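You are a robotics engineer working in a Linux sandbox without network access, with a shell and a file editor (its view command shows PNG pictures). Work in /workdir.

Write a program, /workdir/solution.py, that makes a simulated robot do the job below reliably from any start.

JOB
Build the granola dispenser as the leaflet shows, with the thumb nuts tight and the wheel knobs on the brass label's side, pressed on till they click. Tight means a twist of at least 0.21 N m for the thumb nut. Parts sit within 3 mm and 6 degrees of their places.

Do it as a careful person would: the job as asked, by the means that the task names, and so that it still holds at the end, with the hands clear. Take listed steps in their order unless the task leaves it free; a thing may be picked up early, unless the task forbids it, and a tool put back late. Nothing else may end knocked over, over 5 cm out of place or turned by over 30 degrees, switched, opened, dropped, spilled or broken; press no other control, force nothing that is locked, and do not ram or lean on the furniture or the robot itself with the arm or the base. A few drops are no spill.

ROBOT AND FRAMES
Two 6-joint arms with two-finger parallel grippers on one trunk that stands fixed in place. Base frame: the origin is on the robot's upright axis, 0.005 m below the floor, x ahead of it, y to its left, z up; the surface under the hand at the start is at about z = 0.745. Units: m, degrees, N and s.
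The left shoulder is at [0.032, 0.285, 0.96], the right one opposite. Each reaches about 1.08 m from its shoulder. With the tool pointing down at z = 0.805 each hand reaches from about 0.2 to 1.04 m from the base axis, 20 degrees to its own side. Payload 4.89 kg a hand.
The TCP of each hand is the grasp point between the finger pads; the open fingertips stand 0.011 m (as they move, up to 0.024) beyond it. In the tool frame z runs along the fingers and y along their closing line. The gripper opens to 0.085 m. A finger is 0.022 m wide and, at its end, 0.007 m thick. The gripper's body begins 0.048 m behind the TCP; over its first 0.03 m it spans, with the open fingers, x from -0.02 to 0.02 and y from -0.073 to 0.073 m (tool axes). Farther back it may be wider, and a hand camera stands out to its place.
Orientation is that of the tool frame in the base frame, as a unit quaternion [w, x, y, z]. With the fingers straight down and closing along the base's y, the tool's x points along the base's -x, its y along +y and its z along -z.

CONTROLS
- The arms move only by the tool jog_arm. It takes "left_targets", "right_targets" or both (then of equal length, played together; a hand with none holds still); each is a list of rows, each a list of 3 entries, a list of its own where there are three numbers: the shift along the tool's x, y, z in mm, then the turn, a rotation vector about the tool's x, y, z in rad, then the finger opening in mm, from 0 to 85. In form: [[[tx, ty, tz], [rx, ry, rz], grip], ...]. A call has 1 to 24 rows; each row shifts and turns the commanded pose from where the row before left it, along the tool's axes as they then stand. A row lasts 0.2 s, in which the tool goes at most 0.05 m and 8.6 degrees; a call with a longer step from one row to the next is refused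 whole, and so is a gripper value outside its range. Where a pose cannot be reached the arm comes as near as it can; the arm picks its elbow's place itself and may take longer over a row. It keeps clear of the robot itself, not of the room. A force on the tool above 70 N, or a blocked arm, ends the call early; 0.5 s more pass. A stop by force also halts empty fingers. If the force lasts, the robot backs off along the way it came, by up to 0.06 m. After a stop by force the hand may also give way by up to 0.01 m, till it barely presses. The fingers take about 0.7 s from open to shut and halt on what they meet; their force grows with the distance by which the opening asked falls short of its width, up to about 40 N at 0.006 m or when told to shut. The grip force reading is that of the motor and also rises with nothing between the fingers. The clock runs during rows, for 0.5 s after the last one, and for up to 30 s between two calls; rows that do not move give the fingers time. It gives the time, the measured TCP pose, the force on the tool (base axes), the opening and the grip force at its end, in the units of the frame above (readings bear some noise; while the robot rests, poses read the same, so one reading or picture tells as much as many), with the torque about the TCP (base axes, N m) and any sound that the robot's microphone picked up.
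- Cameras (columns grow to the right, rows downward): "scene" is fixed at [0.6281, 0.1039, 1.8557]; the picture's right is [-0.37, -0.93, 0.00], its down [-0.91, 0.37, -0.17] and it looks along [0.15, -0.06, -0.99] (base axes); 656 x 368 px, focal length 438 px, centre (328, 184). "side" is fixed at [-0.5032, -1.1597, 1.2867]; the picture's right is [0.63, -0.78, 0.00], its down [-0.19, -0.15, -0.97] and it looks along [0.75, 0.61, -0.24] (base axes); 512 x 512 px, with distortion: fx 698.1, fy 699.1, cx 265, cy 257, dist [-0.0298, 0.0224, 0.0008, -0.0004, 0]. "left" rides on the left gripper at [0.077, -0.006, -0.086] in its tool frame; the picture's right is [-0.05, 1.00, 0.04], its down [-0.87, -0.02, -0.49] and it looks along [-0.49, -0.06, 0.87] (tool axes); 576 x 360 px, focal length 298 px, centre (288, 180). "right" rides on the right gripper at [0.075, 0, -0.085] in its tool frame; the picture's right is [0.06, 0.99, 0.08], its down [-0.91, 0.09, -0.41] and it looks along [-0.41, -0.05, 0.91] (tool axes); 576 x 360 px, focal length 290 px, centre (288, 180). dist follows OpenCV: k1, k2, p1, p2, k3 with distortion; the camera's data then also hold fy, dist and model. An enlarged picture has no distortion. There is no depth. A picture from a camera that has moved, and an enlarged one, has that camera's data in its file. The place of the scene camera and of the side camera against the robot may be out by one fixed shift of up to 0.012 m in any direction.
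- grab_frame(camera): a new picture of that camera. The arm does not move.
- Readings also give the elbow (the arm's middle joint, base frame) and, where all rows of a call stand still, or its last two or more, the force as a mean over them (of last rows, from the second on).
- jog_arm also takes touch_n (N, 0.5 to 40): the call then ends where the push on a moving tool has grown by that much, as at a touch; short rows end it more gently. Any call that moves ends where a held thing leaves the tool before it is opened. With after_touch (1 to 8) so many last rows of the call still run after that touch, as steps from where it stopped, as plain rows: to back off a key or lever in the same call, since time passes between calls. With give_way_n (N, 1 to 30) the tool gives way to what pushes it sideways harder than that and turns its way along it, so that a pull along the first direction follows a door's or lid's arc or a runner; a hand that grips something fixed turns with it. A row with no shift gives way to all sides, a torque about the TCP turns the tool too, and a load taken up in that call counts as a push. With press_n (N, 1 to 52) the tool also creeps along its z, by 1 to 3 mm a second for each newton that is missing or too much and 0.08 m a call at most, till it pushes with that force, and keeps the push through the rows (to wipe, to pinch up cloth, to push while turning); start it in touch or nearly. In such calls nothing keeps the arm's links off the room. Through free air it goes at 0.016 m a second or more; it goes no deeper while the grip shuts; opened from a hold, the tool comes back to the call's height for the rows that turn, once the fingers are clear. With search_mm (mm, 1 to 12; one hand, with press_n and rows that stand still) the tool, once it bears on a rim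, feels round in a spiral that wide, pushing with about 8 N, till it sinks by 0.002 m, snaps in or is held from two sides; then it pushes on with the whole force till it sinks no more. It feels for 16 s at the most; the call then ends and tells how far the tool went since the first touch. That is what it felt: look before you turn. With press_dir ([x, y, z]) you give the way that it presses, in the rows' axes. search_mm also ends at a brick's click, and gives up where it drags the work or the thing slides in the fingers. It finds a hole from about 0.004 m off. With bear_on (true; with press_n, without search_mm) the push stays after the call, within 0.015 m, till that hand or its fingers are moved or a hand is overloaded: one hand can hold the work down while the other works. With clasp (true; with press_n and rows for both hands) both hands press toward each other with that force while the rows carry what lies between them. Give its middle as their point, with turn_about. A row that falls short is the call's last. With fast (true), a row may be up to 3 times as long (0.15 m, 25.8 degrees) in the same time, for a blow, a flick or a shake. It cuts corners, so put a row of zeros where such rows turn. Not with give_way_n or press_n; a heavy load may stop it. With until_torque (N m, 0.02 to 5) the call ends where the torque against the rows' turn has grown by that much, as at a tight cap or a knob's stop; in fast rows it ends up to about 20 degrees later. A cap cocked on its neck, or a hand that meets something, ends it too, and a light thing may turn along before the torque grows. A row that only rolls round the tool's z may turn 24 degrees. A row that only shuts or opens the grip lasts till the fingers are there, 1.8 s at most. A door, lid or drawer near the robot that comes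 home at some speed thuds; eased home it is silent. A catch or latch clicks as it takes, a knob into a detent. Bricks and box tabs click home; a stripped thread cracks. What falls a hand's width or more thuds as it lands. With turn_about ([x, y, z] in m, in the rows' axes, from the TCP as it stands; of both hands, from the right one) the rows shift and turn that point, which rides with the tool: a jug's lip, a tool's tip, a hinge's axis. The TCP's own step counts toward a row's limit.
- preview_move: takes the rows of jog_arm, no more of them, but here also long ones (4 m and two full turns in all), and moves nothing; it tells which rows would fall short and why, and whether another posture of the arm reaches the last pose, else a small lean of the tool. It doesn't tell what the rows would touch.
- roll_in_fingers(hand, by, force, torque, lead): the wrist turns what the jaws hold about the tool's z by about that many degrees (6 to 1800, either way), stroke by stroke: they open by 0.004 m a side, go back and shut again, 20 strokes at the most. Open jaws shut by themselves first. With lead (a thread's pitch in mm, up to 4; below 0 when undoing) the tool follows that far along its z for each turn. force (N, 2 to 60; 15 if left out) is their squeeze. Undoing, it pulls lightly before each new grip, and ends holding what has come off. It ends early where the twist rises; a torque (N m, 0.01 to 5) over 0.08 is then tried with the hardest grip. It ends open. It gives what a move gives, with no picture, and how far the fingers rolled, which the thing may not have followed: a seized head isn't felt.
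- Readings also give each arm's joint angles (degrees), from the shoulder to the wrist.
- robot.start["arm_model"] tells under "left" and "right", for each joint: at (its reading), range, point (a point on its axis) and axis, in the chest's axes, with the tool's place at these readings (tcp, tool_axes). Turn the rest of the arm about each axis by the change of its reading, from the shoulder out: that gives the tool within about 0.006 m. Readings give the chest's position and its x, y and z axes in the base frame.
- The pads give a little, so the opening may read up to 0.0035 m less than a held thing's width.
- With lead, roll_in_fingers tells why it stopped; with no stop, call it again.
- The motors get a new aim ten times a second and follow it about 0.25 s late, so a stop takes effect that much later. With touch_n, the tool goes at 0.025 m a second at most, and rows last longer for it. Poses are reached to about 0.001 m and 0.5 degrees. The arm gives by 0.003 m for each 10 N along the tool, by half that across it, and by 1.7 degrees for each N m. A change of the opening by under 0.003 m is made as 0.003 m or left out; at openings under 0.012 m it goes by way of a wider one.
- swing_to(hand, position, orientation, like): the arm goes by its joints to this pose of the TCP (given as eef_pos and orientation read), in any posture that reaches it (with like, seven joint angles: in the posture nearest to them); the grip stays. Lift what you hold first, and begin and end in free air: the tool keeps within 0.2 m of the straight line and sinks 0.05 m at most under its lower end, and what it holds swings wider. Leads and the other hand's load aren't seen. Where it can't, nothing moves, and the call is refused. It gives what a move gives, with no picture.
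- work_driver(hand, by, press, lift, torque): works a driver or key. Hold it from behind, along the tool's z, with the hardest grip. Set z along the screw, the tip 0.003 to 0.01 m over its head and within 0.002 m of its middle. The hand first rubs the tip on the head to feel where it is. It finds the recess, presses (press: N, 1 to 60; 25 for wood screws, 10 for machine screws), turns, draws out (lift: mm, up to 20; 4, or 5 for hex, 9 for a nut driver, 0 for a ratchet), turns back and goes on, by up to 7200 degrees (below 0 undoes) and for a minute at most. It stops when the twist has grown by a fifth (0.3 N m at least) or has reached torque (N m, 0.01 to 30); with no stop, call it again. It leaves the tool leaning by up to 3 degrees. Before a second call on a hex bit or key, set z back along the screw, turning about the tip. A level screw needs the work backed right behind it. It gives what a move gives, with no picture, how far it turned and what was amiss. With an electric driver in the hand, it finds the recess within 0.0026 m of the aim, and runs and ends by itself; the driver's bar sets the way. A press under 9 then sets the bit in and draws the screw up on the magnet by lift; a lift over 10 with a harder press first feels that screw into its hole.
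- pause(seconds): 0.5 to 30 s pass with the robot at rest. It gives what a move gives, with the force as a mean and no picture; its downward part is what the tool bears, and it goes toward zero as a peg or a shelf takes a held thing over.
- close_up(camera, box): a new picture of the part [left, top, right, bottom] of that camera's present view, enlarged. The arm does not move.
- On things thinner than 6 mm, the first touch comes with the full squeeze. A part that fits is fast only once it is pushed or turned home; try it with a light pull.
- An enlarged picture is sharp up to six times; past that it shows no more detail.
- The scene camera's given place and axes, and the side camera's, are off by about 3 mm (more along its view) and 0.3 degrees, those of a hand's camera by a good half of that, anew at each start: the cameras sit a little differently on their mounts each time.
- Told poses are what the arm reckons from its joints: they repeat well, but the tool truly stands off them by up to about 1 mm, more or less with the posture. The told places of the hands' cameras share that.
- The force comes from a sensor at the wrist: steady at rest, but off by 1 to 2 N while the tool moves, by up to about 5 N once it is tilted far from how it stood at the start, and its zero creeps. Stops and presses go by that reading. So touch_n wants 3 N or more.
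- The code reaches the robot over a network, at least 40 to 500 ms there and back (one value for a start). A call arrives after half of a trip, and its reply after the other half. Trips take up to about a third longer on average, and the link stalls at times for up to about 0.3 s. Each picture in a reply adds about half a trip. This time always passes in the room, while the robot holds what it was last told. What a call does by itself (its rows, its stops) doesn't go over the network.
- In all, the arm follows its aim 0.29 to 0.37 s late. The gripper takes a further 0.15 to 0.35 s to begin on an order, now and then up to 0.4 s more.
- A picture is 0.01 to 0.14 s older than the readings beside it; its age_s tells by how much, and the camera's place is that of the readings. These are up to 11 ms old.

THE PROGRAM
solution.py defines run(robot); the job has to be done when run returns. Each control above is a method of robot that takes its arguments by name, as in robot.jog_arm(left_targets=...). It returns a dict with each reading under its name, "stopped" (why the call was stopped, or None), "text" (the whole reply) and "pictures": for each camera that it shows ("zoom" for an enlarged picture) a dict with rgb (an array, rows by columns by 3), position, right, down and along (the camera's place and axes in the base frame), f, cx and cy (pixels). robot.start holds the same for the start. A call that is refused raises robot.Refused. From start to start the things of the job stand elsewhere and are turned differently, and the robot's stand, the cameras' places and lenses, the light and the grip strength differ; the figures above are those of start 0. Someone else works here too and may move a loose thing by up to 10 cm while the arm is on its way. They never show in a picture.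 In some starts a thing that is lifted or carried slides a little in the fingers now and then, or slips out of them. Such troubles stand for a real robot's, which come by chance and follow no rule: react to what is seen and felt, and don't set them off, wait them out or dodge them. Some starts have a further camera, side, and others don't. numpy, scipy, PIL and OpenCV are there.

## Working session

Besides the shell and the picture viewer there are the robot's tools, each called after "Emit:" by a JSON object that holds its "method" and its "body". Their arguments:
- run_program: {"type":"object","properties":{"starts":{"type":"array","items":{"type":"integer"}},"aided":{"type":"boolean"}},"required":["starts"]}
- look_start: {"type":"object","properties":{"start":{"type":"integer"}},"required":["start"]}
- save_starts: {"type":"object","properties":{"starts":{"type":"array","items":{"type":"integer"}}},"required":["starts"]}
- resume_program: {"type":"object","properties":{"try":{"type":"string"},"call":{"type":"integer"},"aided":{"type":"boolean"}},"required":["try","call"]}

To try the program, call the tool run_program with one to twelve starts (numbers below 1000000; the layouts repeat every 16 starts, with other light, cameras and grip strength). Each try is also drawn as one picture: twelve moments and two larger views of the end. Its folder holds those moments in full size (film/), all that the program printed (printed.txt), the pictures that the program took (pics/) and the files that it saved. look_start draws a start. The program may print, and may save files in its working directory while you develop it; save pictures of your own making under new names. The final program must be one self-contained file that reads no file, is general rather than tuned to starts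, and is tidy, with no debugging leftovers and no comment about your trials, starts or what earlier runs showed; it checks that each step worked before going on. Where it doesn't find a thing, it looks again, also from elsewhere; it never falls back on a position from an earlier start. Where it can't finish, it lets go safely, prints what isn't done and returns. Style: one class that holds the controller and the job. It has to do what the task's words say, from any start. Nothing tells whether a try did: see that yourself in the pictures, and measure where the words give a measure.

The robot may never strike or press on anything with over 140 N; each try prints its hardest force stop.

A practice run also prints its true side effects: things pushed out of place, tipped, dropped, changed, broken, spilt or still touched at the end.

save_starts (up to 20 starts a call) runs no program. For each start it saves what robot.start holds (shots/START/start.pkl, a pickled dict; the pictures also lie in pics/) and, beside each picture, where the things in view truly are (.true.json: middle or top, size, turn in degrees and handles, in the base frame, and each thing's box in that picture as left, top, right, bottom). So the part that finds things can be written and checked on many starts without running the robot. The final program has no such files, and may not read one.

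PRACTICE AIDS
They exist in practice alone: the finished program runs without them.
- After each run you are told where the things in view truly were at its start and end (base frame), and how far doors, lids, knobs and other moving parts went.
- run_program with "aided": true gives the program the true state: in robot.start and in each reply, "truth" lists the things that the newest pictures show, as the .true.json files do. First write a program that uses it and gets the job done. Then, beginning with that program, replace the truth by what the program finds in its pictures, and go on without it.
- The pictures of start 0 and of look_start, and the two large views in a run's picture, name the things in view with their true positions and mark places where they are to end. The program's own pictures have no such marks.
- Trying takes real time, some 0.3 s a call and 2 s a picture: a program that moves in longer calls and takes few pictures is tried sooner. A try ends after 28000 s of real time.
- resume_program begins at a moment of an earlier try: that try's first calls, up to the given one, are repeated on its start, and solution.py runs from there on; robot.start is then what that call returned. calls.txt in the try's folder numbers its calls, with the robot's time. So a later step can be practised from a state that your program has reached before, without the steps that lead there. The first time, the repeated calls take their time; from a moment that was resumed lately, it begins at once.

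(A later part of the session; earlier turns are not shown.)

```bash
cd /workdir && cat src/10_motion.py src/15_look.py
```

```text
class DispenserBuilder:
    """The controller and the job. A step that can't be done raises RuntimeError."""

    def __init__(self, robot):
        self.robot = robot
        self.state = dict(robot.start)
        self.opening = {hand: min(self.width(hand), 0.085) for hand in HANDS}
        self.held = dict.fromkeys(HANDS)
        self.aim = {hand: self.tool(hand) for hand in HANDS}
        self.lenses = robot.start["pictures"]
        self.mount = {hand: inv(self.tool(hand)) @ self.camera_pose(self.lenses[hand]) for hand in HANDS}
        self.lens_error = {camera: np.eye(4) for camera in self.lenses}
        self.edges = {kind: creases(shape, 1.6 * MM) for kind, shape in DRAWINGS.items()}
        self.corners = {kind: creases(shape, 7 * MM)[0] for kind, shape in BODIES.items()}
        self.scale = 0.967
        self.table = 0.74
        self.things = []
        self.bounds = None
        self.backdrop = None
        self.snaps = 0

    # ------------------------------------------------------------------------------- readings

    def call(self, control, **arguments):
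        reply = getattr(self.robot, control)(**arguments)
        self.state.update(reply)
        self.snaps += any(sound in line for line in reply["text"].splitlines() if "heard" in line for sound in ("snap", "click"))
        return reply

    def tool(self, hand):
        pose = shift(*self.state[hand + "_eef_pos"])
        pose[:3, :3] = Rotation.from_quat(np.roll(self.state[hand + "_orientation"], -1)).as_matrix()
        return pose

    def joints(self, hand):
        return np.delete(self.state[hand + "_joint angles"], 2)

    def width(self, hand):
        return self.state[hand + "_gripper_width"]

    def force(self, hand):
        return np.array(self.state[hand + "_ft_force"])

    def at(self, x=0.0, y=0.0, z=0.0):
        """A shift given in the drawings' measures."""
        return shift(*np.array([x, y, z]) * self.scale * MM)

    # ------------------------------------------------------------------------------ clearance

    def room_around(self, balls, things):
        """The least distance from balls to any of the things."""
        least = 0.1
        for thing in things:
            local = carry(inv(self.sized(thing.pose)), balls[:, :3])
            corners = self.corners[thing.kind]
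            near = np.maximum(local - corners.max(0), corners.min(0) - local).max(1) < balls[:, 3] + 0.04
            if near.any():
                least = min(least, (distance_to(BODIES[thing.kind], local[near]) * self.scale - balls[near, 3]).min())
        return least

    def room(self, hand, joints, opening, things, load=None, alone=False):
        """The least distance of an arm and its load from the things, the other arm and the furniture."""
        balls = arm_balls(hand, joints, opening)
        if (balls[:, 2] - balls[:, 3]).min() < self.table + 0.5 * MM:
            return -1.0
        if load is not None:
            corners = carry(arm_frames(hand, joints)[3] @ self.sized(load.in_hand), self.corners[load.kind])
            balls = np.concatenate([balls, np.c_[corners, np.zeros(len(corners))]])
        least, other = self.room_around(balls, things), self.other(hand)
        if not alone:
            fixed = arm_balls(other, self.joints(other), self.width(other))
            least = min(least, (cdist(balls[:, :3], fixed[:, :3]) - balls[:, 3:] - fixed[:, 3]).min())
        return least

    @staticmethod
    def other(hand):
        return HANDS[1 - HANDS.index(hand)]

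    def standing(self, *but):
        """The things that are in no hand."""
        left_out = list(self.held.values()) + list(but)
        return [thing for thing in self.things if not thing.lost and not any(thing is one for one in left_out)]

    # --------------------------------------------------------------------------------- moving

    def jog(self, hand, poses, still=0, **options):
        """Leads a hand through poses, one to a row, and stays for some more rows. Gives the last reply."""
        chain = [self.aim[hand]] + list(poses)
        chain += chain[-1:] * still
        steps = [inv(a) @ b for a, b in zip(chain, chain[1:])]
        rows = [[(step[:3, 3] / MM).round(4).tolist(), rotvec(step).round(7).tolist(), float(self.opening[hand] / MM)]
                for step in steps]
        for first in range(0, len(rows), 24):
            reply = self.call("jog_arm", **{hand + "_targets": rows[first:first + 24]}, **options)
            if reply["stopped"]:
                break
        self.expect(hand, chain[-1])
        load = self.held[hand]
        if load is not None and ("left the tool" in reply["text"] or self.width(hand) < load.hold.width - 5 * MM):
            load.pose, load.lost, self.held[hand] = self.tool(hand) @ load.in_hand, True, None
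            raise RuntimeError(f"the {load.kind} slipped out of the fingers")
        return reply

    def expect(self, hand, pose):
        """Reckons the commanded pose: between the pose asked for and the measured one, and never far from that."""
        miss = inv(self.tool(hand)) @ pose
        limit = np.array([0.4 * MM] * 3 + [0.003] * 3)
        six = np.r_[miss[:3, 3], rotvec(miss)] / 2
        self.aim[hand] = self.tool(hand) @ nudge(six * (np.abs(six) < 1.5 * limit))

    @staticmethod
    def line(start, goal, step, angle=6.0):
        """Poses along the straight way from start to goal."""
        length, degrees = gap(start, goal)
        count = int(max(length / step, degrees / angle)) + 1
        change = inv(start) @ goal
        six = np.r_[change[:3, 3], rotvec(change)]
        return [start @ nudge(six * i / count) for i in range(1, count + 1)]

    def slide(self, hand, goal, step=0.015, still=0, **options):
        return self.jog(hand, self.line(self.aim[hand], goal, step), still, **options)

    def settle(self, hand, goal, points=np.zeros((1, 3)), within=0.4 * MM):
        """Brings a hand to a pose, correcting it till the points (tool frame) are close to their places."""
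        self.slide(hand, goal, still=2)
        for _ in range(3):
            if np.linalg.norm(carry(self.tool(hand), points) - carry(goal, points), axis=1).max() < within:
                break
            note('miss', pp(inv(self.tool(hand)) @ goal))
            self.jog(hand, [goal], still=1)

    def set_fingers(self, hand, opening):
        opening = float(np.clip(opening, 0, 0.085))
        if abs(opening - self.opening[hand]) > 0.5 * MM:
            self.opening[hand] = opening
            self.jog(hand, [], still=2)

    def raised(self, hand, pose, lift):
        """The pose lifted, and drawn toward the shoulder as far as the arm needs for that."""
        inward = unit((SHOULDER[hand] - pose[:3, 3]) * [1, 1, 0])
        for back in np.arange(0, 0.2 if lift > 0 else 0, 0.01):
            lifted = shift(*(back * inward + lift * UP)) @ pose
            joints = arm_joints(hand, lifted)
            if joints is not None and joints[2] > 20:
                return lifted
        return pose

    def route(self, hand, goal):
        """Poses that lead up, across over everything on the table, and down to the goal."""
        start, load, things = self.aim[hand], self.held[hand], self.standing()
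        straight = self.line(start, goal, 0.02)
        if gap(start, goal)[0] < 0.15 and all(self.free(hand, pose, 0.008) for pose in straight):
            return straight
        lowest = finger_balls(self.width(hand))[:, :3]
        if load is not None:
            lowest = np.concatenate([lowest, carry(self.sized(load.in_hand), self.corners[load.kind])])
        best, best_room = None, -np.inf
        for height in self.table + np.array([0.04, 0.07, 0.11, 0.15, 0.19, 0.24, 0.31, 0.37][3 * (load is None):]):
            over_start, over_goal = (self.raised(hand, pose, height - carry(pose, lowest)[:, 2].min()) for pose in (start, goal))
            first, last = arm_joints(hand, over_start), arm_joints(hand, over_goal)
            if last is None:
                continue
            first = self.joints(hand) if first is None else first
            fine = np.linspace(first, last, 25)
            frames = [arm_frames(hand, joints)[3] for joints in fine]
            pace = np.array([gap(a, b) for a, b in zip(frames, frames[1:])]).max(0) / (0.044, 8.0)
            across = np.linspace(first, last, int(24 * pace.max()) + 2)
            least = min(self.room(hand, joints, self.width(hand), things, load) for joints in across)
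            if least > best_room + 2 * MM:
                best_room = least
                best = (self.line(start, over_start, 0.025) + [arm_frames(hand, joints)[3] for joints in across[1:]]
                        + self.line(over_goal, goal, 0.025))
            if least > 0.025:
                break
        if best_room < 2 * MM:
            raise RuntimeError(f"the {hand} arm has no clear way")
        return best

    def travel(self, hand, goal):
        """Takes a hand to a pose in free air."""
        reply = self.jog(hand, self.route(hand, goal), still=2)
        note('travel miss', pp(inv(goal) @ self.tool(hand)))
        if not reply["stopped"] and gap(self.tool(hand), goal)[0] > 4 * MM:
            reply = self.slide(hand, goal, still=2)
        if reply["stopped"] or gap(self.tool(hand), goal)[0] > 6 * MM:
            raise RuntimeError(f"the {hand} arm didn't arrive: {reply['stopped']}")

    def parked(self, hand):
        return gap(self.tool(hand), REST[hand])[0] < 0.02

    def park(self, hand):
        """Takes an arm back to its own side, clear of the table and of the scene camera's view."""
        if not self.parked(hand):
            self.travel(hand, REST[hand])
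    # ------------------------------------------------------------------------------- pictures

    @staticmethod
    def camera_pose(picture):
        pose = shift(*picture["position"])
        pose[:3, :3] = Rotation.from_matrix(np.array([picture["right"], picture["down"], picture["along"]]).T).as_matrix()
        return pose

    def snap(self, camera, points=None):
        """A new view from a camera, enlarged as far as the given points allow."""
        lens = self.lenses[camera]
        size = np.array(lens["rgb"].shape[1::-1])
        part = 1.0
        if points is not None:
            pose = self.tool(camera) @ self.mount[camera] if camera in HANDS else self.camera_pose(lens)
            whole = SimpleNamespace(f=lens["f"], centre=np.array([lens["cx"], lens["cy"]]))
            where = np.clip(self.pixels(whole, carry(inv(pose @ self.lens_error[camera]), points)), 0, size)
            part = max((np.ptp(where, axis=0) / size).max(), 1 / 6)
        if part > 0.9:
            picture = self.call("grab_frame", camera=camera)["pictures"][camera]
        else:
            corner = np.clip((where.min(0) + where.max(0) - part * size) / 2, 0, size * (1 - part))
            frame = [int(value) for value in (*corner, *(corner + part * size))]
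            picture = self.call("close_up", camera=camera, box=frame)["pictures"]["zoom"]
        return self.view(camera, picture)

    def view(self, camera, picture):
        told = self.camera_pose(picture)
        view = SimpleNamespace(camera=camera, told=told, pose=told @ self.lens_error[camera], screens=[], levels={},
                               f=picture["f"], size=np.array(picture["rgb"].shape[1::-1]),
                               centre=np.array([picture["cx"], picture["cy"]]) - 0.5,
                               image=cv2.GaussianBlur(np.asarray(picture["rgb"], np.float32), (0, 0), 0.7))
        if camera in HANDS:
            view.tool = told @ inv(self.mount[camera])
            view.screens.append((finger_screen(self.width(camera)), view.tool))
        return view

    def middle(self, kind, pose):
        return carry(self.sized(pose), (self.corners[kind].min(0) + self.corners[kind].max(0)) / 2)

    def rests(self, kind):
        """The poses in which a part may lie over a point of the table, the upright one first."""
        yield self.at(z=RESTING[kind])
        for axis, degrees in TOPPLED.get(kind, ()):
            yield self.lying(kind, turn(axis, degrees))

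    @staticmethod
    def period(kind, rest):
        """After how many degrees about the upright a resting part looks the same again."""
        return 360 if kind == "wheel" or abs(rest[2, 2]) < 0.99 else 1 if kind in ROUND else 180

    def lying(self, kind, rotation):
        lowest = carry(self.sized(rotation), self.corners[kind])[:, 2].min()
        return shift(*-self.middle(kind, rotation)[:2], -lowest) @ rotation

    def around(self, kind, pose, margin):
        """Points that enclose a part with a margin."""
        corners = carry(self.sized(pose), self.corners[kind])
        return np.concatenate([corners + margin * way for way in np.concatenate([np.eye(3), -np.eye(3)])[[0, 1, 3, 4]]])

    @staticmethod
    def edge_maps(image):
        """For eight directions, how clearly an edge of that direction passes at or next to each pixel."""
        slope_x, slope_y = (cv2.Sobel(image, cv2.CV_32F, *order) / 8 for order in ((1, 0), (0, 1)))
        xx, yy, xy = (slope_x ** 2).sum(2), (slope_y ** 2).sum(2), (slope_x * slope_y).sum(2)
        contrast = np.sqrt(xx + yy) / (image.mean(2) + 40)
        strength, doubled = contrast ** 2 / (contrast ** 2 + 0.06 ** 2), np.arctan2(-2 * xy, yy - xx)
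        maps = []
        for direction in np.arange(8) * np.pi / 4:
            match = np.nan_to_num(strength * np.maximum(np.cos(doubled - np.float32(direction)), 0) ** 2)
            match = cv2.dilate(match, np.ones((3, 3)))
            maps.append(cv2.GaussianBlur(match, (0, 0), 0.7) - 0.5 * cv2.blur(match, (21, 21)))
        return np.array(maps)

    def scores(self, view, kind, poses, shifts, screens, grain):
        """How well a part suits a view's edges at each pose (rows) with each shift (columns, base frame)."""
        depth = np.linalg.norm(self.middle(kind, poses[0]) - view.pose[:3, 3])
        shrink = min(1.0, depth / view.f / grain)
        maps = self.edge_maps(cv2.resize(view.image, None, fx=shrink, fy=shrink, interpolation=cv2.INTER_AREA))
        maps[:, [0, -1]] = maps[:, :, [0, -1]] = 0
        limit = np.array(maps.shape[:0:-1]) - 1
        local_shifts = (shifts @ view.pose[:3, :3]).astype(np.float32)
        scores = np.zeros((len(poses), len(shifts)))
        for row, pose in enumerate(poses):
            points, along = self.outline(view, kind, self.sized(pose), screens, shifts.max() * view.f / depth)
            if len(points) < 15:
                continue
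            chosen = np.linspace(0, len(points) - 1, min(len(points), 130)).astype(int)
            to_camera = inv(view.pose) @ self.sized(pose)
            local = carry(to_camera, points[chosen])
            tangent = self.pixels(view, carry(to_camera, (points + MM * along)[chosen])) - self.pixels(view, local)
            direction = np.round(heading(tangent.T) / 22.5).astype(int) % 8
            where = (self.pixels(view, local.astype(np.float32) + local_shifts[:, None]) + 0.5) * shrink
            where = np.clip(where, 0, limit).astype(int)
            scores[row] = maps[direction, where[..., 1], where[..., 0]].mean(1)
        return scores

    def search(self, views, kind, poses, shifts, screens=(), grain=0.7 * MM):
        """Tries each pose with each shift, and gives the one that suits the views' edges best."""
        scores = sum(self.scores(view, kind, poses, shifts, screens, grain) for view in views)
        row, column = np.unravel_index(scores.argmax(), scores.shape)
        return shift(*shifts[column]) @ poses[row]

    @staticmethod
    def grid(directions, reach, step=1.4 * MM):
        """Shifts along two or three directions that fill a circle or a ball."""
        steps = np.arange(-int(reach / step), int(reach / step) + 1) * step
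        shifts = np.array(list(itertools.product(steps, repeat=len(directions)))) @ directions
        return shifts[np.linalg.norm(shifts, axis=1) <= reach]

    def refine(self, views, kind, pose, spread, screens=(), frame=None, reaches=(2.0, 1.2, 0.8, 0.5)):
        """Fits a part's pose; spread is how far it may be off along (mm) and about (degrees) the frame's axes."""
        frame = pose if frame is None else frame
        rest = self.sized(inv(frame) @ pose)
        spread = np.r_[np.array(spread[:3]) * MM, np.radians(spread[3:])]
        six, share = self.fit(views, kind, lambda x: frame @ nudge(x) @ rest, spread, screens, reaches)
        return frame @ nudge(six) @ inv(frame) @ pose, share

    def locate(self, view, kind, pose, reach, swing, screens=(), height=0.7, coarse=1.0):
        """Finds a standing thing within reach (m) and swing (degrees) of a pose. Gives its pose and the share of its edges seen."""
        step = np.degrees(coarse * 1.6 * MM / np.abs(self.corners[kind][:, :2]).max())
        count = 0 if kind in ROUND else int(swing / step)
        centre = shift(*pose[:3, 3])
        poses = [centre @ turn("z", i * step) @ inv(centre) @ pose for i in range(-count, count + 1)]
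        shifts = self.grid(np.eye(3)[:2], reach, coarse * 1.4 * MM)
        rough = self.search([view], kind, poses, shifts, screens, coarse * 0.7 * MM)

        def best(*starts):
            return max((self.refine([view], kind, start, (3 * coarse, 3 * coarse, height, 0.05, 0.05, 3), screens,
                                    shift(*start[:3, 3]), coarse * np.array([2.0, 1.2, 0.8, 0.5])) for start in starts),
                       key=lambda fit: fit[1])

        pose, share = best(rough, pose)
        if share < 0.7:  # one edge of a thin wall may have been taken for the other
            pose, share = best(pose, *(pose @ turn("z", way) @ shift(2.5 * MM) @ turn("z", -way) for way in (0, 90, 180, 270)))
        return pose, share

    def viewpoint(self, hand, point, bearing, lean, distance):
        """The tool pose from which the hand's camera looks at a point along a bearing, leaning from straight down."""
        sight = unit(self.mount[hand][:3, :3] @ [0, -0.2, 1])
        pose = turn("z", bearing) @ turn("y", np.degrees(np.arctan2(-sight[0], sight[2])) - lean) @ DOWN
        pose[:3, 3] = point - pose[:3, :3] @ (self.mount[hand][:3, 3] + distance * sight)
        return pose

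    def free(self, hand, pose, margin=0.02, alone=False):
        """Whether the hand, as it is, can stand at a pose."""
        joints = arm_joints(hand, pose)
        return (joints is not None and joints[2] > 12
                and self.room(hand, joints, self.width(hand), self.standing(), self.held[hand], alone) > margin)

    def calibrate(self, hand):
        """Learns from the open fingers' pads how the hand's camera truly sits. Tells whether they were seen well."""
        self.set_fingers(hand, 0.085)
        self.lens_error[hand] = np.eye(4)
        view = self.snap(hand, carry(self.tool(hand), self.edges["pads"][0] * 1.2))
        view.screens = []
        size, self.scale = self.scale, 1.0
        rough = self.search([view], "pads", [view.tool], self.grid(np.eye(3), 0.009, 0.7 * MM))
        pads, share = self.refine([view], "pads", rough, (2, 2, 2, 0.01, 0.01, 0.01))
        self.scale = size
        if share > 0.65:
            self.lens_error[hand] = inv(view.pose) @ view.tool @ inv(pads) @ view.pose
        note('lens', pp(self.lens_error[hand]))
        return share > 0.65

    def gauge(self, views, thing):
        """Fits a part's pose and size to views from several sides. Gives them and the share of its edges seen."""
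        first, _ = self.locate(views[0], thing.kind, thing.pose, 0.025, 4, height=10)
        first, _ = self.refine(views[:1], thing.kind, first, (3, 3, 10, 0.05, 0.05, 1), reaches=(5, 3, 2, 1))
        eye, fits = views[0].pose[:3, 3], []
        for grown in np.arange(-0.06, 0.061, 0.01):
            pose = shift(*grown * (first[:3, 3] - eye)) @ first
            x, share = self.fit(
                views, thing.kind, lambda x: self.sized(pose @ nudge(x)) @ np.diag([1 + grown + x[6]] * 3 + [1]),
                (0.005, 0.005, 0.005, 0.001, 0.001, 0.02, 0.01), reaches=(3, 2, 1.2, 0.8, 0.6))
            fits.append((pose @ nudge(x), self.scale * (1 + grown + x[6]), share))
        return max(fits, key=lambda fit: fit[2])

    def look_round(self, thing, sides):
        """Views of a thing by the nearer hand, from sides given as bearing, lean and distance, as far as it reaches."""
        middle = self.middle(thing.kind, thing.pose)
        hand, views = HANDS[int(middle[1] < 0)], []
        self.park(self.other(hand))
        for aside, lean, distance in sides:
            tries = (self.viewpoint(hand, middle, heading(middle - SHOULDER[hand]) + part * aside, lean + more, distance + back)
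                     for part in (1, 0.7, 0.4) for more in (0, -10, 10, 20, 30) for back in (0, 0.05, 0.1))
            pose = next((pose for pose in tries if self.free(hand, pose, 0.03) and self.in_sight(hand, pose, thing, middle[None])), None)
            if pose is not None:
                self.travel(hand, pose)
                views.append(self.snap(hand, self.around(thing.kind, thing.pose, 0.025)))
        return views

    def in_sight(self, hand, pose, thing, points):
        """Whether nothing else hides points of a thing from a hand's camera, with the tool at a pose."""
        eye = (pose @ self.mount[hand])[:3, 3]
        return not any(hides(shape, carry(inv(at), points), carry(inv(at), eye)).any() for shape, at in self.screens(thing))

    def measure(self, thing):
        """Learns the parts' size and the table's height by looking at a part from three sides."""
        views = self.look_round(thing, ((0, 5, 0.38), (0, -15, 0.24), (0, 40, 0.26)))
        pose, scale, share = self.gauge(views, thing) if len(views) > 1 else (None, None, 0.0)
        if share < 0.6:
            raise RuntimeError(f"the {thing.kind} couldn't be measured")
        thing.pose, self.scale, self.table = pose, scale, pose[2, 3]

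    def make_out(self, views, thing):
        """The pose in which a thing lies, on whichever face, and the share of its edges seen."""
        kind, screens, fits = thing.kind, self.screens(thing), []
        step = min(15, np.degrees(6 * MM / np.ptp(self.corners[kind], axis=0).max()))

        def fit(start):
            return self.refine(views, kind, start, (5, 5, 5, 8, 8, 8), screens, shift(*self.middle(kind, start)), (5, 3, 2, 1.2, 0.8))

        def evidence(one):
            """Edges that are found speak for a pose; missing ones, floating and sinking speak against it."""
            drawing = self.sized(one[0])
            weights = np.concatenate([self.trace(view, inv(view.pose) @ drawing, *self.outline(view, kind, drawing, screens), 1.5)[2]
                                      for view in views])
            afloat = min(self.leeway(thing, one[0]), carry(drawing, self.corners[kind])[:, 2].min() - self.table)
            return max(0, (weights - 0.25).sum()) * np.exp(-(afloat / 0.01) ** 2)

        for rest in self.rests(kind):
            poses = [shift(*self.middle(kind, thing.pose)) @ turn("z", angle) @ shift(*-self.middle(kind, rest)) @ rest
                     for angle in np.arange(0, self.period(kind, rest), step)]
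            fits.append(fit(self.search(views, kind, poses, self.grid(np.eye(3), 0.023, 2.5 * MM), screens, 1.4 * MM)))
        note('rests', [round(evidence(f)) for f in fits])
        pose = max(fits, key=evidence)[0]
        centre = shift(*self.middle(kind, pose))
        fits += [fit(centre @ turn("z", way) @ turn("x", 12) @ turn("z", -way) @ inv(centre) @ pose) for way in range(0, 360, 60)]
        return max(fits, key=evidence)

    def examine(self, thing):
        """Looks closely at how a thing lies. Tells whether it is there."""
        views = self.look_round(thing, ((-60, 35, 0.26), (0, 10, 0.26), (60, 35, 0.26)))
        thing.pose, share = self.make_out(views, thing) if len(views) > 1 else (thing.pose, 0.0)
        note('examined', thing.kind, round(share, 2), pp(thing.pose))
        return share > 0.5 and any(self.coloured(view, thing.kind, thing.pose) for view in views)
```

```bash
cd /workdir && cat src/20_fit.py src/25_survey.py
```

```text
    # -------------------------------------------------------------------------- fitting edges

    @staticmethod
    def pixels(view, local):
        """Columns and rows of points that are given in the camera's frame."""
        return view.f * local[..., :2] / np.maximum(local[..., 2:], 0.01) + view.centre

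    @staticmethod
    def sample(image, pixels):
        if not len(pixels):
            return np.zeros(pixels.shape[:-1] + image.shape[2:])
        flat = pixels.reshape(len(pixels), -1, 2).astype(np.float32)
        values = cv2.remap(image, flat, None, cv2.INTER_LINEAR, borderMode=cv2.BORDER_REPLICATE)
        return values.reshape(pixels.shape[:-1] + image.shape[2:])

    def sized(self, pose):
        """The pose of a drawing, with the size that the parts have at this start."""
        return pose @ np.diag([self.scale, self.scale, self.scale, 1.0])

    def outline(self, view, kind, drawing, screens=(), margin=0.0):
        """The edge points of a part (drawing: its sized pose) that a view shows, and their directions."""
        shape = DRAWINGS[kind]
        eye = view.pose[:3, 3]
        local_eye = carry(inv(drawing), eye)
        points, along = map(np.concatenate, zip(self.edges[kind], flanks(shape, local_eye, 1.5 * MM)))
        world = carry(drawing, points)
        where = self.pixels(view, carry(inv(view.pose), world))
        shown = ((where > 3 - margin) & (where < view.size - 4 + margin)).all(1)
        shown &= np.abs((unit(points - local_eye) * along).sum(1)) < 0.97
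        shown &= ~hides(shape, points, local_eye)
        for screen, pose in list(screens) + view.screens:
            shown &= ~hides(screen, carry(inv(pose), world), carry(inv(pose), eye))
        return points[shown], along[shown]

    def trace(self, view, to_camera, points, along, reach):
        """Looks to both sides of each edge point, by reach pixels, for an edge in the picture."""
        where = self.pixels(view, carry(to_camera, points))
        tangent = unit(self.pixels(view, carry(to_camera, points + MM * along)) - where)
        normal = tangent[:, ::-1] * [1, -1]
        steps = np.arange(-np.ceil(reach) - 1.5, np.ceil(reach) + 1.6, 0.5)
        grid = (where[:, None, None] + normal[:, None, None] * steps[:, None, None]
                + tangent[:, None, None] * np.arange(-2, 3)[:, None])
        profile = self.sample(view.image, grid).mean(2)
        slope = np.linalg.norm(profile[:, 2:] - profile[:, :-2], axis=2)
        before, here, after = slope[:, :-2], slope[:, 1:-1], slope[:, 2:]
        contrast = here / (profile[:, 2:-2].mean(2) + 40)
        peak = (here >= before) & (here > after) & (contrast > 0.02)
        offset = steps[2:-2] + 0.25 * (after - before) / np.maximum(2 * here - before - after, 1e-6)
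        merit = peak * np.sqrt(contrast) * np.exp(-(steps[2:-2] / reach) ** 2)
        best = np.arange(len(points)), merit.argmax(1)
        weight = peak[best] * contrast[best] / (contrast[best] + 0.05)
        return where + normal * np.where(peak[best], offset[best], 0)[:, None], normal, weight

    def fit(self, views, kind, place, spread, screens=(), reaches=(3.0, 1.5, 0.8, 0.5)):
        """Finds the numbers x for which the drawing, at the sized pose place(x), lies on the views' edges.

        Each number is expected within its spread of zero; reaches are how far (mm) each round looks for edges.
        Gives the numbers and the share of edge points found, in the direction where that is least.
        """
        spread = np.array(spread, float)
        x, share = np.zeros(len(spread)), 0.0
        for reach in reaches:
            traced = []
            for view in views:
                to_camera = inv(view.pose) @ place(x * spread)
                points, along = self.outline(view, kind, place(x * spread), screens)
                if len(points) > 8:
                    span = max(1.5, reach * MM * view.f / np.median(carry(to_camera, points)[:, 2]))
                    traced.append((view, points, *self.trace(view, to_camera, points, along, span), np.full(len(points), span)))
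            if not traced:
                break
            normals, weight, span = (np.concatenate([row[i] for row in traced]) for i in (3, 4, 5))

            def misses(values):
                pose = place(values * spread)
                return np.concatenate([((self.pixels(view, carry(inv(view.pose) @ pose, points)) - found) * normal).sum(1)
                                       for view, points, found, normal, _, _ in traced])

            miss = misses(x)
            slopes = np.stack([(misses(x + 1e-3 * step) - miss) / 1e-3 for step in np.eye(len(x))], 1)
            for _ in range(6):
                trust = 0.25 * weight / (1 + (4 * miss / span) ** 2) ** 2
                step = np.linalg.solve(slopes.T @ (slopes * trust[:, None]) + np.eye(len(x)), -slopes.T @ (trust * miss) - x)
                x, miss = x + step, miss + slopes @ step
            met = normals[(weight > 0) & (np.abs(miss) < np.maximum(1.0, 0.7 * span))]
            share = np.linalg.eigvals(np.linalg.solve(normals.T @ normals + np.eye(2), met.T @ met)).real.min()
        return x * spread, share

    # ------------------------------------------------------------------------ surveying the table

    def mosaic(self, camera):
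        """A camera's whole view, put together from enlarged pictures where it shows the work area."""
        times = 2 if camera in HANDS else 4
        picture = self.call("grab_frame", camera=camera)["pictures"][camera]
        whole = self.view(camera, picture)
        (width, height), tile = whole.size, whole.size // times
        image = cv2.resize(np.asarray(picture["rgb"], np.float32), None, fx=times, fy=times)
        area = np.mgrid[0.45:1.2:0.02, -0.85:0.85:0.02, self.table:self.table:1j].reshape(3, -1).T
        wanted = (self.pixels(whole, carry(inv(whole.pose), area)) // tile).tolist()
        for column, row in itertools.product(range(times), repeat=2):
            if [column, row] in wanted:
                frame = [int(value) for value in (*tile * (column, row), *tile * (column + 1, row + 1))]
                zoom = self.call("close_up", camera=camera, box=frame)["pictures"]["zoom"]
                image[row * height:(row + 1) * height, column * width:(column + 1) * width] = zoom["rgb"]
        return self.view(camera, dict(picture, rgb=image, **{key: picture[key] * times for key in ("f", "cx", "cy")}))

    @staticmethod
    def flatten(view, frame, size, step):
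        """The view as it falls on a frame's x-y plane, with columns along x and rows along y; NaN where it ends."""
        lens = np.array([[view.f, 0, view.centre[0]], [0, view.f, view.centre[1]], [0, 0, 1]])
        plane = (inv(view.pose) @ frame)[:3, [0, 1, 3]] * [step, step, 1]
        return cv2.warpPerspective(view.image, lens @ plane, (round(size[0] / step), round(size[1] / step)),
                                   flags=cv2.WARP_INVERSE_MAP | cv2.INTER_LINEAR, borderValue=(np.nan,) * 3)

    def level_maps(self, view, height):
        """The edge maps of the work area for edges at some height over the table."""
        if height not in view.levels:
            flat = self.flatten(view, AREA @ shift(z=self.table + height), AREA_SIZE, CELL / 2)
            view.levels[height] = self.edge_maps(flat)[:, ::2, ::2].copy()
        return view.levels[height]

    def candidates(self, view, kind, rest):
        """The poses in the work area at which the upper edges of a part that rests in some way suit a view best, and how well."""
        shape, above = DRAWINGS[kind], 100 * rest[2, :3]
        points, along = map(np.concatenate, zip(self.edges[kind], flanks(shape, above, 1.6 * MM)))
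        shown = ~hides(shape, points, above) & (np.abs(along @ rest[2, :3]) < 0.9)
        shown &= ~inside(shape, points + 0.3 * MM * (np.array([(1, 1, 3), (1, -1, 3), (-1, 1, 3), (-1, -1, 3)]) @ rest[:3, :3])[:, None]).any(0)
        chosen = np.flatnonzero(shown)[np.linspace(0, shown.sum() - 1, 90).astype(int)]
        points, along = carry(self.sized(rest), points[chosen]), along[chosen] @ rest[:3, :3].T
        levels, lengthwise = np.round(points[:, 2] / (5 * MM)) * 5 * MM, np.abs(along[:, 0]) > np.abs(along[:, 1])
        rows, columns = self.level_maps(view, levels[0]).shape[1:]
        best, turns = np.zeros((rows, columns), np.float32), np.zeros((rows, columns))
        step = np.degrees(3 * MM / np.abs(points[:, :2]).max())
        for angle in np.arange(0, self.period(kind, rest), step):
            offsets = np.round(carry(turn("z", angle), points)[:, :2] / CELL).astype(int)
            directions = np.round((heading(along.T) + angle) / 22.5).astype(int) % 8
            sums = np.zeros((2, rows + 200, columns + 200), np.float32)
            for (x, y), level, direction, group in zip(100 - offsets, levels, directions, lengthwise):
                sums[int(group), y:y + rows, x:x + columns] += self.level_maps(view, level)[direction]
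            score = np.minimum(sums[0] / int((~lengthwise).sum()), sums[1] / int(lengthwise.sum()))[100:-100, 100:-100]
            turns[score > best], best = angle, np.maximum(best, score)
        for _ in range(8):
            _, score, _, (column, row) = cv2.minMaxLoc(best)
            cv2.circle(best, (column, row), int(0.02 / CELL), 0, -1)
            yield score, AREA @ shift(column * CELL, row * CELL, self.table) @ turn("z", turns[row, column]) @ rest

    def coloured(self, view, kind, pose):
        """Whether the view shows a part's colour at a pose."""
        half, *ranges = COLOURS[kind]
        points = np.array([(a, b, 1) for a, b in itertools.product((-1, 0, 1), repeat=2) if a or b]) * half * MM
        red, green, blue = np.median(self.sample(view.image, self.pixels(view, carry(inv(view.pose) @ self.sized(pose), points))), 0)
        total = red + green + blue
        values = (red - blue) / (total + 30), (green - red) / (total + 30), total / 3
        return all(low < value < high for value, (low, high) in zip(values, ranges))

    def spot(self, view, kind):
        """The likeliest pose in a view for a part that stands clear of the known things, and how likely it is."""
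        found = [(None, 0.0)]
        for score, rough in self.candidates(view, kind, next(self.rests(kind))):
            thing = SimpleNamespace(kind=kind, pose=rough)
            clear = self.leeway(thing, rough) > -2 * MM and all(gap(one.pose, rough)[0] > 0.02 for one in self.standing())
            for flip in (0, 180)[:1 + (kind == "wheel")] if clear else ():
                pose, share = self.refine([view], kind, rough @ turn("z", flip), (3, 3, 2, 0.05, 0.05, 3),
                                          self.screens(thing), shift(*rough[:3, 3]), (4, 3, 2, 1.5))
                found.append((pose, score * share * self.coloured(view, kind, pose)))
                pose[2, 3] = rough[2, 3]
        return max(found, key=lambda one: one[1])

    def unexplained(self, view):
        """A view without what is unchanged since the survey, and without the known things (of flat ones, their edges)."""
        known = np.zeros(view.image.shape[:2], np.uint8)
        for thing in self.standing():
            to_camera = inv(view.pose) @ self.sized(thing.pose)
            if thing.kind in ("base", "bridge", "dish"):
                points = self.outline(view, thing.kind, self.sized(thing.pose))[0]
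                known[tuple(self.pixels(view, carry(to_camera, points)).astype(int).T[::-1])] = 1
            else:
                where = self.pixels(view, carry(to_camera, self.corners[thing.kind]))
                cv2.fillConvexPoly(known, cv2.convexHull(where.astype(np.int32)), 1)
        blank = cv2.distanceTransform(1 - known, cv2.DIST_L2, 3) < 0.003 * view.f / (view.pose[2, 3] - self.table)
        if view.camera == "scene":
            change = (np.abs(view.image - self.backdrop) / (view.image + self.backdrop + 40)).max(2)
            blank |= cv2.dilate(cv2.blur(change, (15, 15)), np.ones((41, 41))) < 0.06
        return SimpleNamespace(**vars(view) | dict(image=np.where(blank[..., None], np.float32("nan"), view.image), levels={}))

    def suspects(self, view, kind):
        """The few likeliest poses in a view for a part that may have fallen over or onto something."""
        rest_of_view, found, chosen = self.unexplained(view), [], []
        for score, pose in (one for rest in self.rests(kind) for one in self.candidates(rest_of_view, kind, rest)):
            found.append((score * (1 if self.coloured(view, kind, pose) else 0.4), pose))
        for merit, pose in sorted(found, key=lambda one: -one[0]):
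            middle = self.middle(kind, pose)
            if merit > SPOTTED / 2 and len(chosen) < 3 and all(np.linalg.norm(middle - other) > 0.035 for other in chosen):
                chosen.append(middle)
                lifts = np.outer(np.arange(0, 0.15, 0.003), unit(view.pose[:3, 3] - middle))
                balls = np.c_[middle + lifts, np.full(len(lifts), 0.7 * (middle[2] - self.table))]
                lift = next((lift for lift, ball in zip(lifts, balls) if self.room_around(ball[None], self.standing()) > 0), lifts[0])
                note('suspect', round(merit, 2), middle + lift)
                yield shift(*lift) @ pose

    def find(self, view, thing):
        """Looks for a lost thing in a view: on the dispenser if it was there, and else anywhere on the table."""
        if thing.kind == "leaflet":
            thing.pose, share = self.locate(view, "leaflet", shift(1.05, 0.25, self.table), 0.55, 35, height=3, coarse=6)
            thing.lost = share < 0.25
            return
        if thing.side is not None and thing.pose is not None:
            reach, swing, coarse = (0.14, 45, 2.5) if thing.kind == "base" else (0.005, 3, 1.5)
            pose, share = self.locate(view, thing.kind, thing.pose, reach, swing, self.screens(thing), coarse=coarse)
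            thing.lost = share < 0.6
            if thing.kind == "base" and not thing.lost:
                self.follow(pose @ inv(thing.pose))
        if not thing.lost:
            return
        pose, merit = self.spot(view, thing.kind)
        note('spot', thing.kind, round(merit, 2))
        if thing.pose is not None and thing.kind != "base":
            for pose in itertools.chain([pose] * int(merit > SPOTTED), self.suspects(view, thing.kind)):
                suspect = SimpleNamespace(kind=thing.kind, pose=pose)
                if self.examine(suspect):
                    thing.pose, thing.side, thing.lost = suspect.pose, None, False
                    return
        elif merit > SPOTTED:
            if thing.pose is None:
                thing.pose, thing.side = pose, 0 if thing.kind == "base" else None
            else:
                self.follow(pose @ turn("z", 180 * (pose[:3, 0] @ thing.pose[:3, 0] < 0)) @ inv(thing.pose))
            thing.lost = False

    def overviews(self):
        """Views of the table: from the scene camera, and then from the hands' cameras at several places."""
        for hand in HANDS:
            self.park(hand)
        yield self.mosaic("scene")
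        for (x, y, lean), hand in itertools.product(OVERVIEWS, HANDS):
            pose = self.viewpoint(hand, np.array([x, y * SIDE[hand], self.table]), 0, lean, 0.5)
            self.park(self.other(hand))
            if self.free(hand, pose):
                self.travel(hand, pose)
                yield self.mosaic(hand)

    def find_lost(self):
        """Looks for all lost things, from as many places as that takes."""
        for view in self.overviews() if any(thing.lost for thing in self.things) else ():
            for thing in self.things:
                if thing.lost:
                    self.find(view, thing)
            if not any(thing.lost for thing in self.things):
                return
        for thing in self.things:
            if thing.lost:
                raise RuntimeError(f"a {thing.kind} is nowhere to be seen")

    def survey(self):
        """Finds all things, their size and the table's height."""
        for hand in HANDS:
            calibrated = self.calibrate(hand)
            self.park(hand)
            if not calibrated:
                self.calibrate(hand)
        view, merits = self.mosaic("scene"), {}
        self.things, self.backdrop = [], view.image
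        for self.scale in (0.935, 0.957, 0.98, 1.0):
            merits[self.scale] = self.spot(view, "bridge")[1]
        self.scale = max(merits, key=merits.get)
        self.things = [SimpleNamespace(kind=kind, pose=None, side=None, lost=True, in_hand=None, hold=None)
                       for kind in ("leaflet", *COLOURS) for _ in range(1 if kind in ("leaflet", "base", "bridge") else 2)]
        for thing in self.things:
            self.find(view, thing)
        self.find_lost()
        bridge = self.loose("bridge")[0]
        self.measure(bridge)
        seen, share = self.locate(view, "bridge", bridge.pose, 0.025, 2, height=10, coarse=2)
        if share > 0.6:
            self.lens_error["scene"] = inv(view.told) @ shift(*(bridge.pose - seen)[:3, 3]) @ view.pose
        note('scene error', pp(self.lens_error["scene"]), self.scale, self.table)
        for thing in self.things:
            thing.pose, thing.lost = (thing.pose, False) if thing is bridge else (None, True)
        self.find_lost()
        outlines = [carry(self.sized(thing.pose), self.corners[thing.kind]) for thing in self.things if thing.kind != "leaflet"]
        self.bounds = ConvexHull(np.concatenate(outlines)[:, :2]).equations
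        return True

    def label_contrast(self, face):
        """How much brighter the middle of one of the base's long sides is than the rest; None if it can't be seen."""
        base = self.part("base")
        strip = np.array([(x, -70.2, z) for x in range(-70, 71, 2) for z in (5, 7, 9)]) * MM
        points = carry(self.sized(base.pose @ face), strip)
        for lean, aside, hand in itertools.product((45, 35, 25), (0, 25, -25, 50, -50), sorted(HANDS, key=self.parked)):
            pose = self.viewpoint(hand, points.mean(0), heading((base.pose @ face)[:3, 1]) + aside, lean, 0.28)
            if self.in_sight(hand, pose, base, points) and self.free(hand, pose, 0.03, alone=True):
                self.park(self.other(hand))
                self.travel(hand, pose)
                self.confirm(hand, base, 0.012, 3)
                points = carry(self.sized(base.pose @ face), strip)
                view = self.snap(hand, points)
                red = self.sample(view.image, self.pixels(view, carry(inv(view.pose), points)))[:, 0]
                along = np.abs(strip[:, 0]) / MM
                return np.median(red[along < 38]) / np.median(red[along > 44])
        return None

    def read_label(self):
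        """Turns the base's frame so that the brass label lies on its -y side."""
        base = self.part("base")
        near, far = sorted((np.eye(4), turn("z", 180)), key=lambda face: -(base.pose @ face)[0, 1])
        here = self.label_contrast(near)
        there = self.label_contrast(far) if here is None or here < 1.5 else 1.0
        note('label', here, there)
        if here is None and there is None:
            raise RuntimeError("the brass label can't be seen")
        base.pose = base.pose @ (near if (here or 1.3) > (there or 1.3) else far)
        return True
```

```bash
cd /workdir && cat src/30_plan.py
```

```text
    # ------------------------------------------------------------------------------- planning

    def holds(self, kind):
        """The ways to hold a part, each with the tool's pose in the part's frame."""
        for way, flip, tilt in itertools.product(GRIPS[kind], (0, 180), TILTS):
            if flip and not any(way.middle[:2]):
                continue
            width, pose = way.width * self.scale * MM, turn("y", tilt) @ DOWN
            pad = carry(pose @ shift(z=fingertip(width)), PAD)
            pose[2, 3] = -way.depth * self.scale * MM - pad[:, 2].min()
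            pose[0, 3] = -pad[np.abs(pad[:, 2] + pose[2, 3]) < 2 * MM, 0].mean()
            contact = self.at(*way.middle) @ turn("z", way.spin + flip) @ turn("y", way.pitch)
            yield SimpleNamespace(pose=contact @ pose, width=width, tilt=tilt, cost=way.cost, middle=contact[:3, 3])

    @staticmethod
    def twists(kind, seated):
        """The turns that leave a part as good as it was."""
        if kind == "wheel":
            return [turn("y", angle) for angle in (range(-60, 61, 10) if seated else [0])]
        return [turn("z", angle) for angle in range(0, 360, 15 if kind in ROUND else 180)]

    def effort(self, hand, pose, opening, things):
        """What it costs to come in to a pose along the tool's axis; infinite where it can't be done."""
        way = []
        for back in (0, 0.035, APPROACH):
            way.append(arm_joints(hand, pose @ shift(z=-back)))
            if way[-1] is None or abs(way[-1][5]) > 160:
                return np.inf
        least = 0.1
        for joints in way:
            least = min(least, self.room(hand, joints, opening, things, alone=True))
            if least < 1.0 * MM:
                return np.inf
        elbow = min(joints[2] for joints in way)
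        return (max(0, 6 - least / MM) * 0.6 + max(0, 30 - elbow) * 0.12 + abs(way[0][5]) / 300
                + (angle_between(pose[:3, 2], -UP) / 45) ** 2)

    def grasp(self, hand, hold, thing, pose, others, seated=False):
        """The best way for a hand to have a thing at a pose with a given hold, among other things."""
        best = SimpleNamespace(hand=hand, hold=hold, pose=pose, twist=None, cost=np.inf)
        if seated and (hold.cost >= MAKESHIFT or thing.kind == "nut" and hold.tilt):
            return best
        for twist in self.twists(thing.kind, seated):
            things = others + [SimpleNamespace(kind=thing.kind, pose=pose @ twist)]
            cost = hold.cost / 2 + self.effort(hand, pose @ twist @ hold.pose, min(hold.width + SLACK, 0.085), things)
            if cost < best.cost:
                best.twist, best.cost = twist, cost
        best.cost += 0.4 * self.parked(hand)
        return best

    def grasps(self, thing, pose, others, seated=False):
        """One grasp for each hand and hold, always in the same order."""
        for hold, hand in itertools.product(self.holds(thing.kind), HANDS):
            yield self.grasp(hand, hold, thing, pose, others, seated)

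    def reachable(self, thing, others):
        return any(grasp.cost < 6 for grasp in self.grasps(thing, thing.pose, others))

    @staticmethod
    def cheapest(grasps, count=3):
        return sorted((grasp for grasp in grasps if grasp.cost < np.inf), key=lambda grasp: grasp.cost)[:count]

    def inland(self, points):
        """How far points lie inside the stretch of the table that the parts were laid out on."""
        return -(points[..., :2] @ self.bounds[:, :2].T + self.bounds[:, 2]).max(-1)

    def spots(self, thing, rest, period):
        """Free poses on the table to set a thing down at, turned within a period, at the roomiest and nearest places."""
        points = np.mgrid[0.5:1:0.02, -0.7:0.7:0.02, self.table:self.table:1j].reshape(3, -1).T
        points = points[self.inland(points) > 0.035]
        room = np.min([distance_to(BODIES[one.kind], carry(inv(self.sized(one.pose)), points + height * UP))
                       for one in self.standing(thing) for height in (0.005, 0.07)], axis=0)
        merit = np.minimum(room, 0.11) - 0.1 * np.linalg.norm(points[:, :2] - [0.62, 0], axis=1)
        chosen = []
        for point in points[np.argsort(-merit)]:
            if len(chosen) < 8 and all(np.linalg.norm(point - other) > 0.08 for other in chosen):
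                chosen.append(point)
        poses = [shift(*point) @ turn("z", angle) @ rest for point in chosen for angle in range(0, period, 20)]
        return [pose for pose in poses if self.leeway(thing, pose) > 0.012]

    def leeway(self, thing, pose):
        """How far from other things a thing would be at a pose."""
        corners = carry(self.sized(pose), self.corners[thing.kind])
        return self.room_around(np.c_[corners, np.zeros(len(corners))], self.standing(thing))

    def detours(self, thing, ends=None):
        """Plans that move a thing to where it can be taken for one of the given grasps, or else from straight above."""
        others, rest = self.standing(thing), next(self.rests(thing.kind))
        takes = self.cheapest(self.grasps(thing, thing.pose, others))
        if ends is None:
            ends = [SimpleNamespace(hand=hand, hold=next(self.holds(thing.kind)), cost=0) for hand in HANDS]
        for spot in self.spots(thing, rest, self.period(thing.kind, rest)) if takes and ends else ():
            onward = min(self.grasp(end.hand, end.hold, thing, spot, others).cost + 2 * end.cost for end in ends)
            for take in takes if onward < np.inf else ():
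                leave = self.grasp(take.hand, take.hold, thing, spot, others)
                yield SimpleNamespace(thing=thing, take=take, leave=leave, cost=take.cost + leave.cost + onward + 2)

    def rightings(self, thing):
        """Plans that turn a toppled thing about the closing line: upright, or else onto its side, where it can be stood up."""
        others = self.standing(thing)

        def onward(spot):
            slant = shift(*self.middle(thing.kind, spot)) @ turn("z", heading(spot[:3, 2])) @ turn("y", 45) @ DOWN @ shift(z=-0.02)
            return min(10, *(self.effort(hand, slant @ turn("z", flip), 0.05, others) for hand in HANDS for flip in (0, 180)))

        for take, lean in itertools.product(self.cheapest(self.grasps(thing, thing.pose, others), 24), (0, -70, 70, -90, 90)):
            rest = shift(z=0.004) @ self.lying(thing.kind, nudge([0, 0, 0, *np.radians(lean) * take.hold.pose[:3, 1]]))
            for spot in self.spots(thing, rest, 360)[:36] if angle_between((rest @ take.hold.pose)[:3, 2], -UP) < 61 else ():
                cost = take.cost + self.effort(take.hand, spot @ take.hold.pose, take.hold.width + SLACK, others)
                if cost < np.inf:
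                    yield SimpleNamespace(thing=thing, take=take, leave=SimpleNamespace(pose=spot, twist=np.eye(4)),
                                          cost=cost + (abs(lean) / 7 + onward(spot) if lean else 0))

    def clearings(self, things, seat=None):
        """Plans that move away another thing, which bars the way to one of the things or to their seat."""
        for other in (one for one in self.standing(*things) if one.side is None and one.kind in GRIPS):
            if any(self.reachable(thing, self.standing(thing, other)) for thing in things) and (
                    seat is None or self.cheapest(self.grasps(things[0], seat, self.standing(other), seated=True))):
                yield from (plan for plan in self.detours(other) if gap(plan.leave.pose, other.pose)[0] > 0.1)

    def plan(self, things, seat):
        """Chooses a thing and the grasps to take and to leave it.

        That is one of the given things, to its seat or to a better pose on the table, or a thing that bars the way.
        """
        toppled = [thing for thing in things if angle_between(thing.pose[:3, 2], UP) > 32]
        if toppled:
            things, plans = toppled, [plan for thing in toppled for plan in self.rightings(thing)]
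        else:
            ends = list(self.grasps(things[0], seat, self.standing(), seated=True))
            plans = [SimpleNamespace(thing=thing, take=take, leave=leave, cost=take.cost + 2 * leave.cost) for thing in things
                     for take, leave in zip(self.grasps(thing, thing.pose, self.standing(thing)), ends)]
            if min(plan.cost for plan in plans) > 7:
                plans += [plan for thing in things for plan in self.detours(thing, self.cheapest(ends))]
        if not self.cheapest(plans):
            plans = self.clearings(things, seat)
        for plan in self.cheapest(plans):
            note('plan cost', round(plan.cost, 2), plan.take.hand, 'tilt', plan.take.hold.tilt, 'w', round(plan.take.hold.width, 3), plan.thing.kind, 'direct', plan.leave.pose is seat)
            return plan
        raise RuntimeError(f"no arm can bring a {things[0].kind} to its place")

    def strain(self, pose):
        """How far out of easy reach the work on the nuts and knobs lies when the base stands at a pose."""
        points = carry(self.sized(pose), np.array([(POST, 0, 0), (-POST, 0, 0), (BAY, -185, 0), (-BAY, -185, 0)]) * MM)
        return max(0.0, cdist(points[:, :2], [SHOULDER[hand][:2] for hand in HANDS]).min(1).max() - EASY_REACH)

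    def plan_draw(self):
        """The grasp on the bridge and the shortest slide that bring the dispenser within reach."""
        base, bridge = self.part("base"), self.part("bridge")
        others = [thing for thing in self.standing() if thing.side is None]
        takes = self.cheapest(self.grasps(bridge, bridge.pose, self.standing(bridge)), 8)
        centre = shift(*base.pose[:3, 3])
        moves = [(np.linalg.norm(way) + abs(angle) / 500, shift(*way) @ centre @ turn("z", angle) @ inv(centre))
                 for way in self.grid(np.eye(3)[:2], 0.3, 0.015) for angle in range(-90, 91, 10)]
        for _, move in sorted(moves, key=lambda one: one[0] + 6 * self.strain(one[1] @ base.pose)):
            sweep = (carry(self.sized(pose), self.corners["base"]) for pose in self.line(base.pose, move @ base.pose, 0.02)[::-1])
            if all(self.inland(corners).min() > -0.02 and self.room_around(np.pad(corners, ((0, 0), (0, 1))), others) > 0.01
                   for corners in sweep):
                for take in takes:
                    if self.effort(take.hand, move @ bridge.pose @ take.twist @ take.hold.pose, 0.075, others) < np.inf:
                        return take, move
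        raise RuntimeError("the dispenser can't be brought within reach")
```

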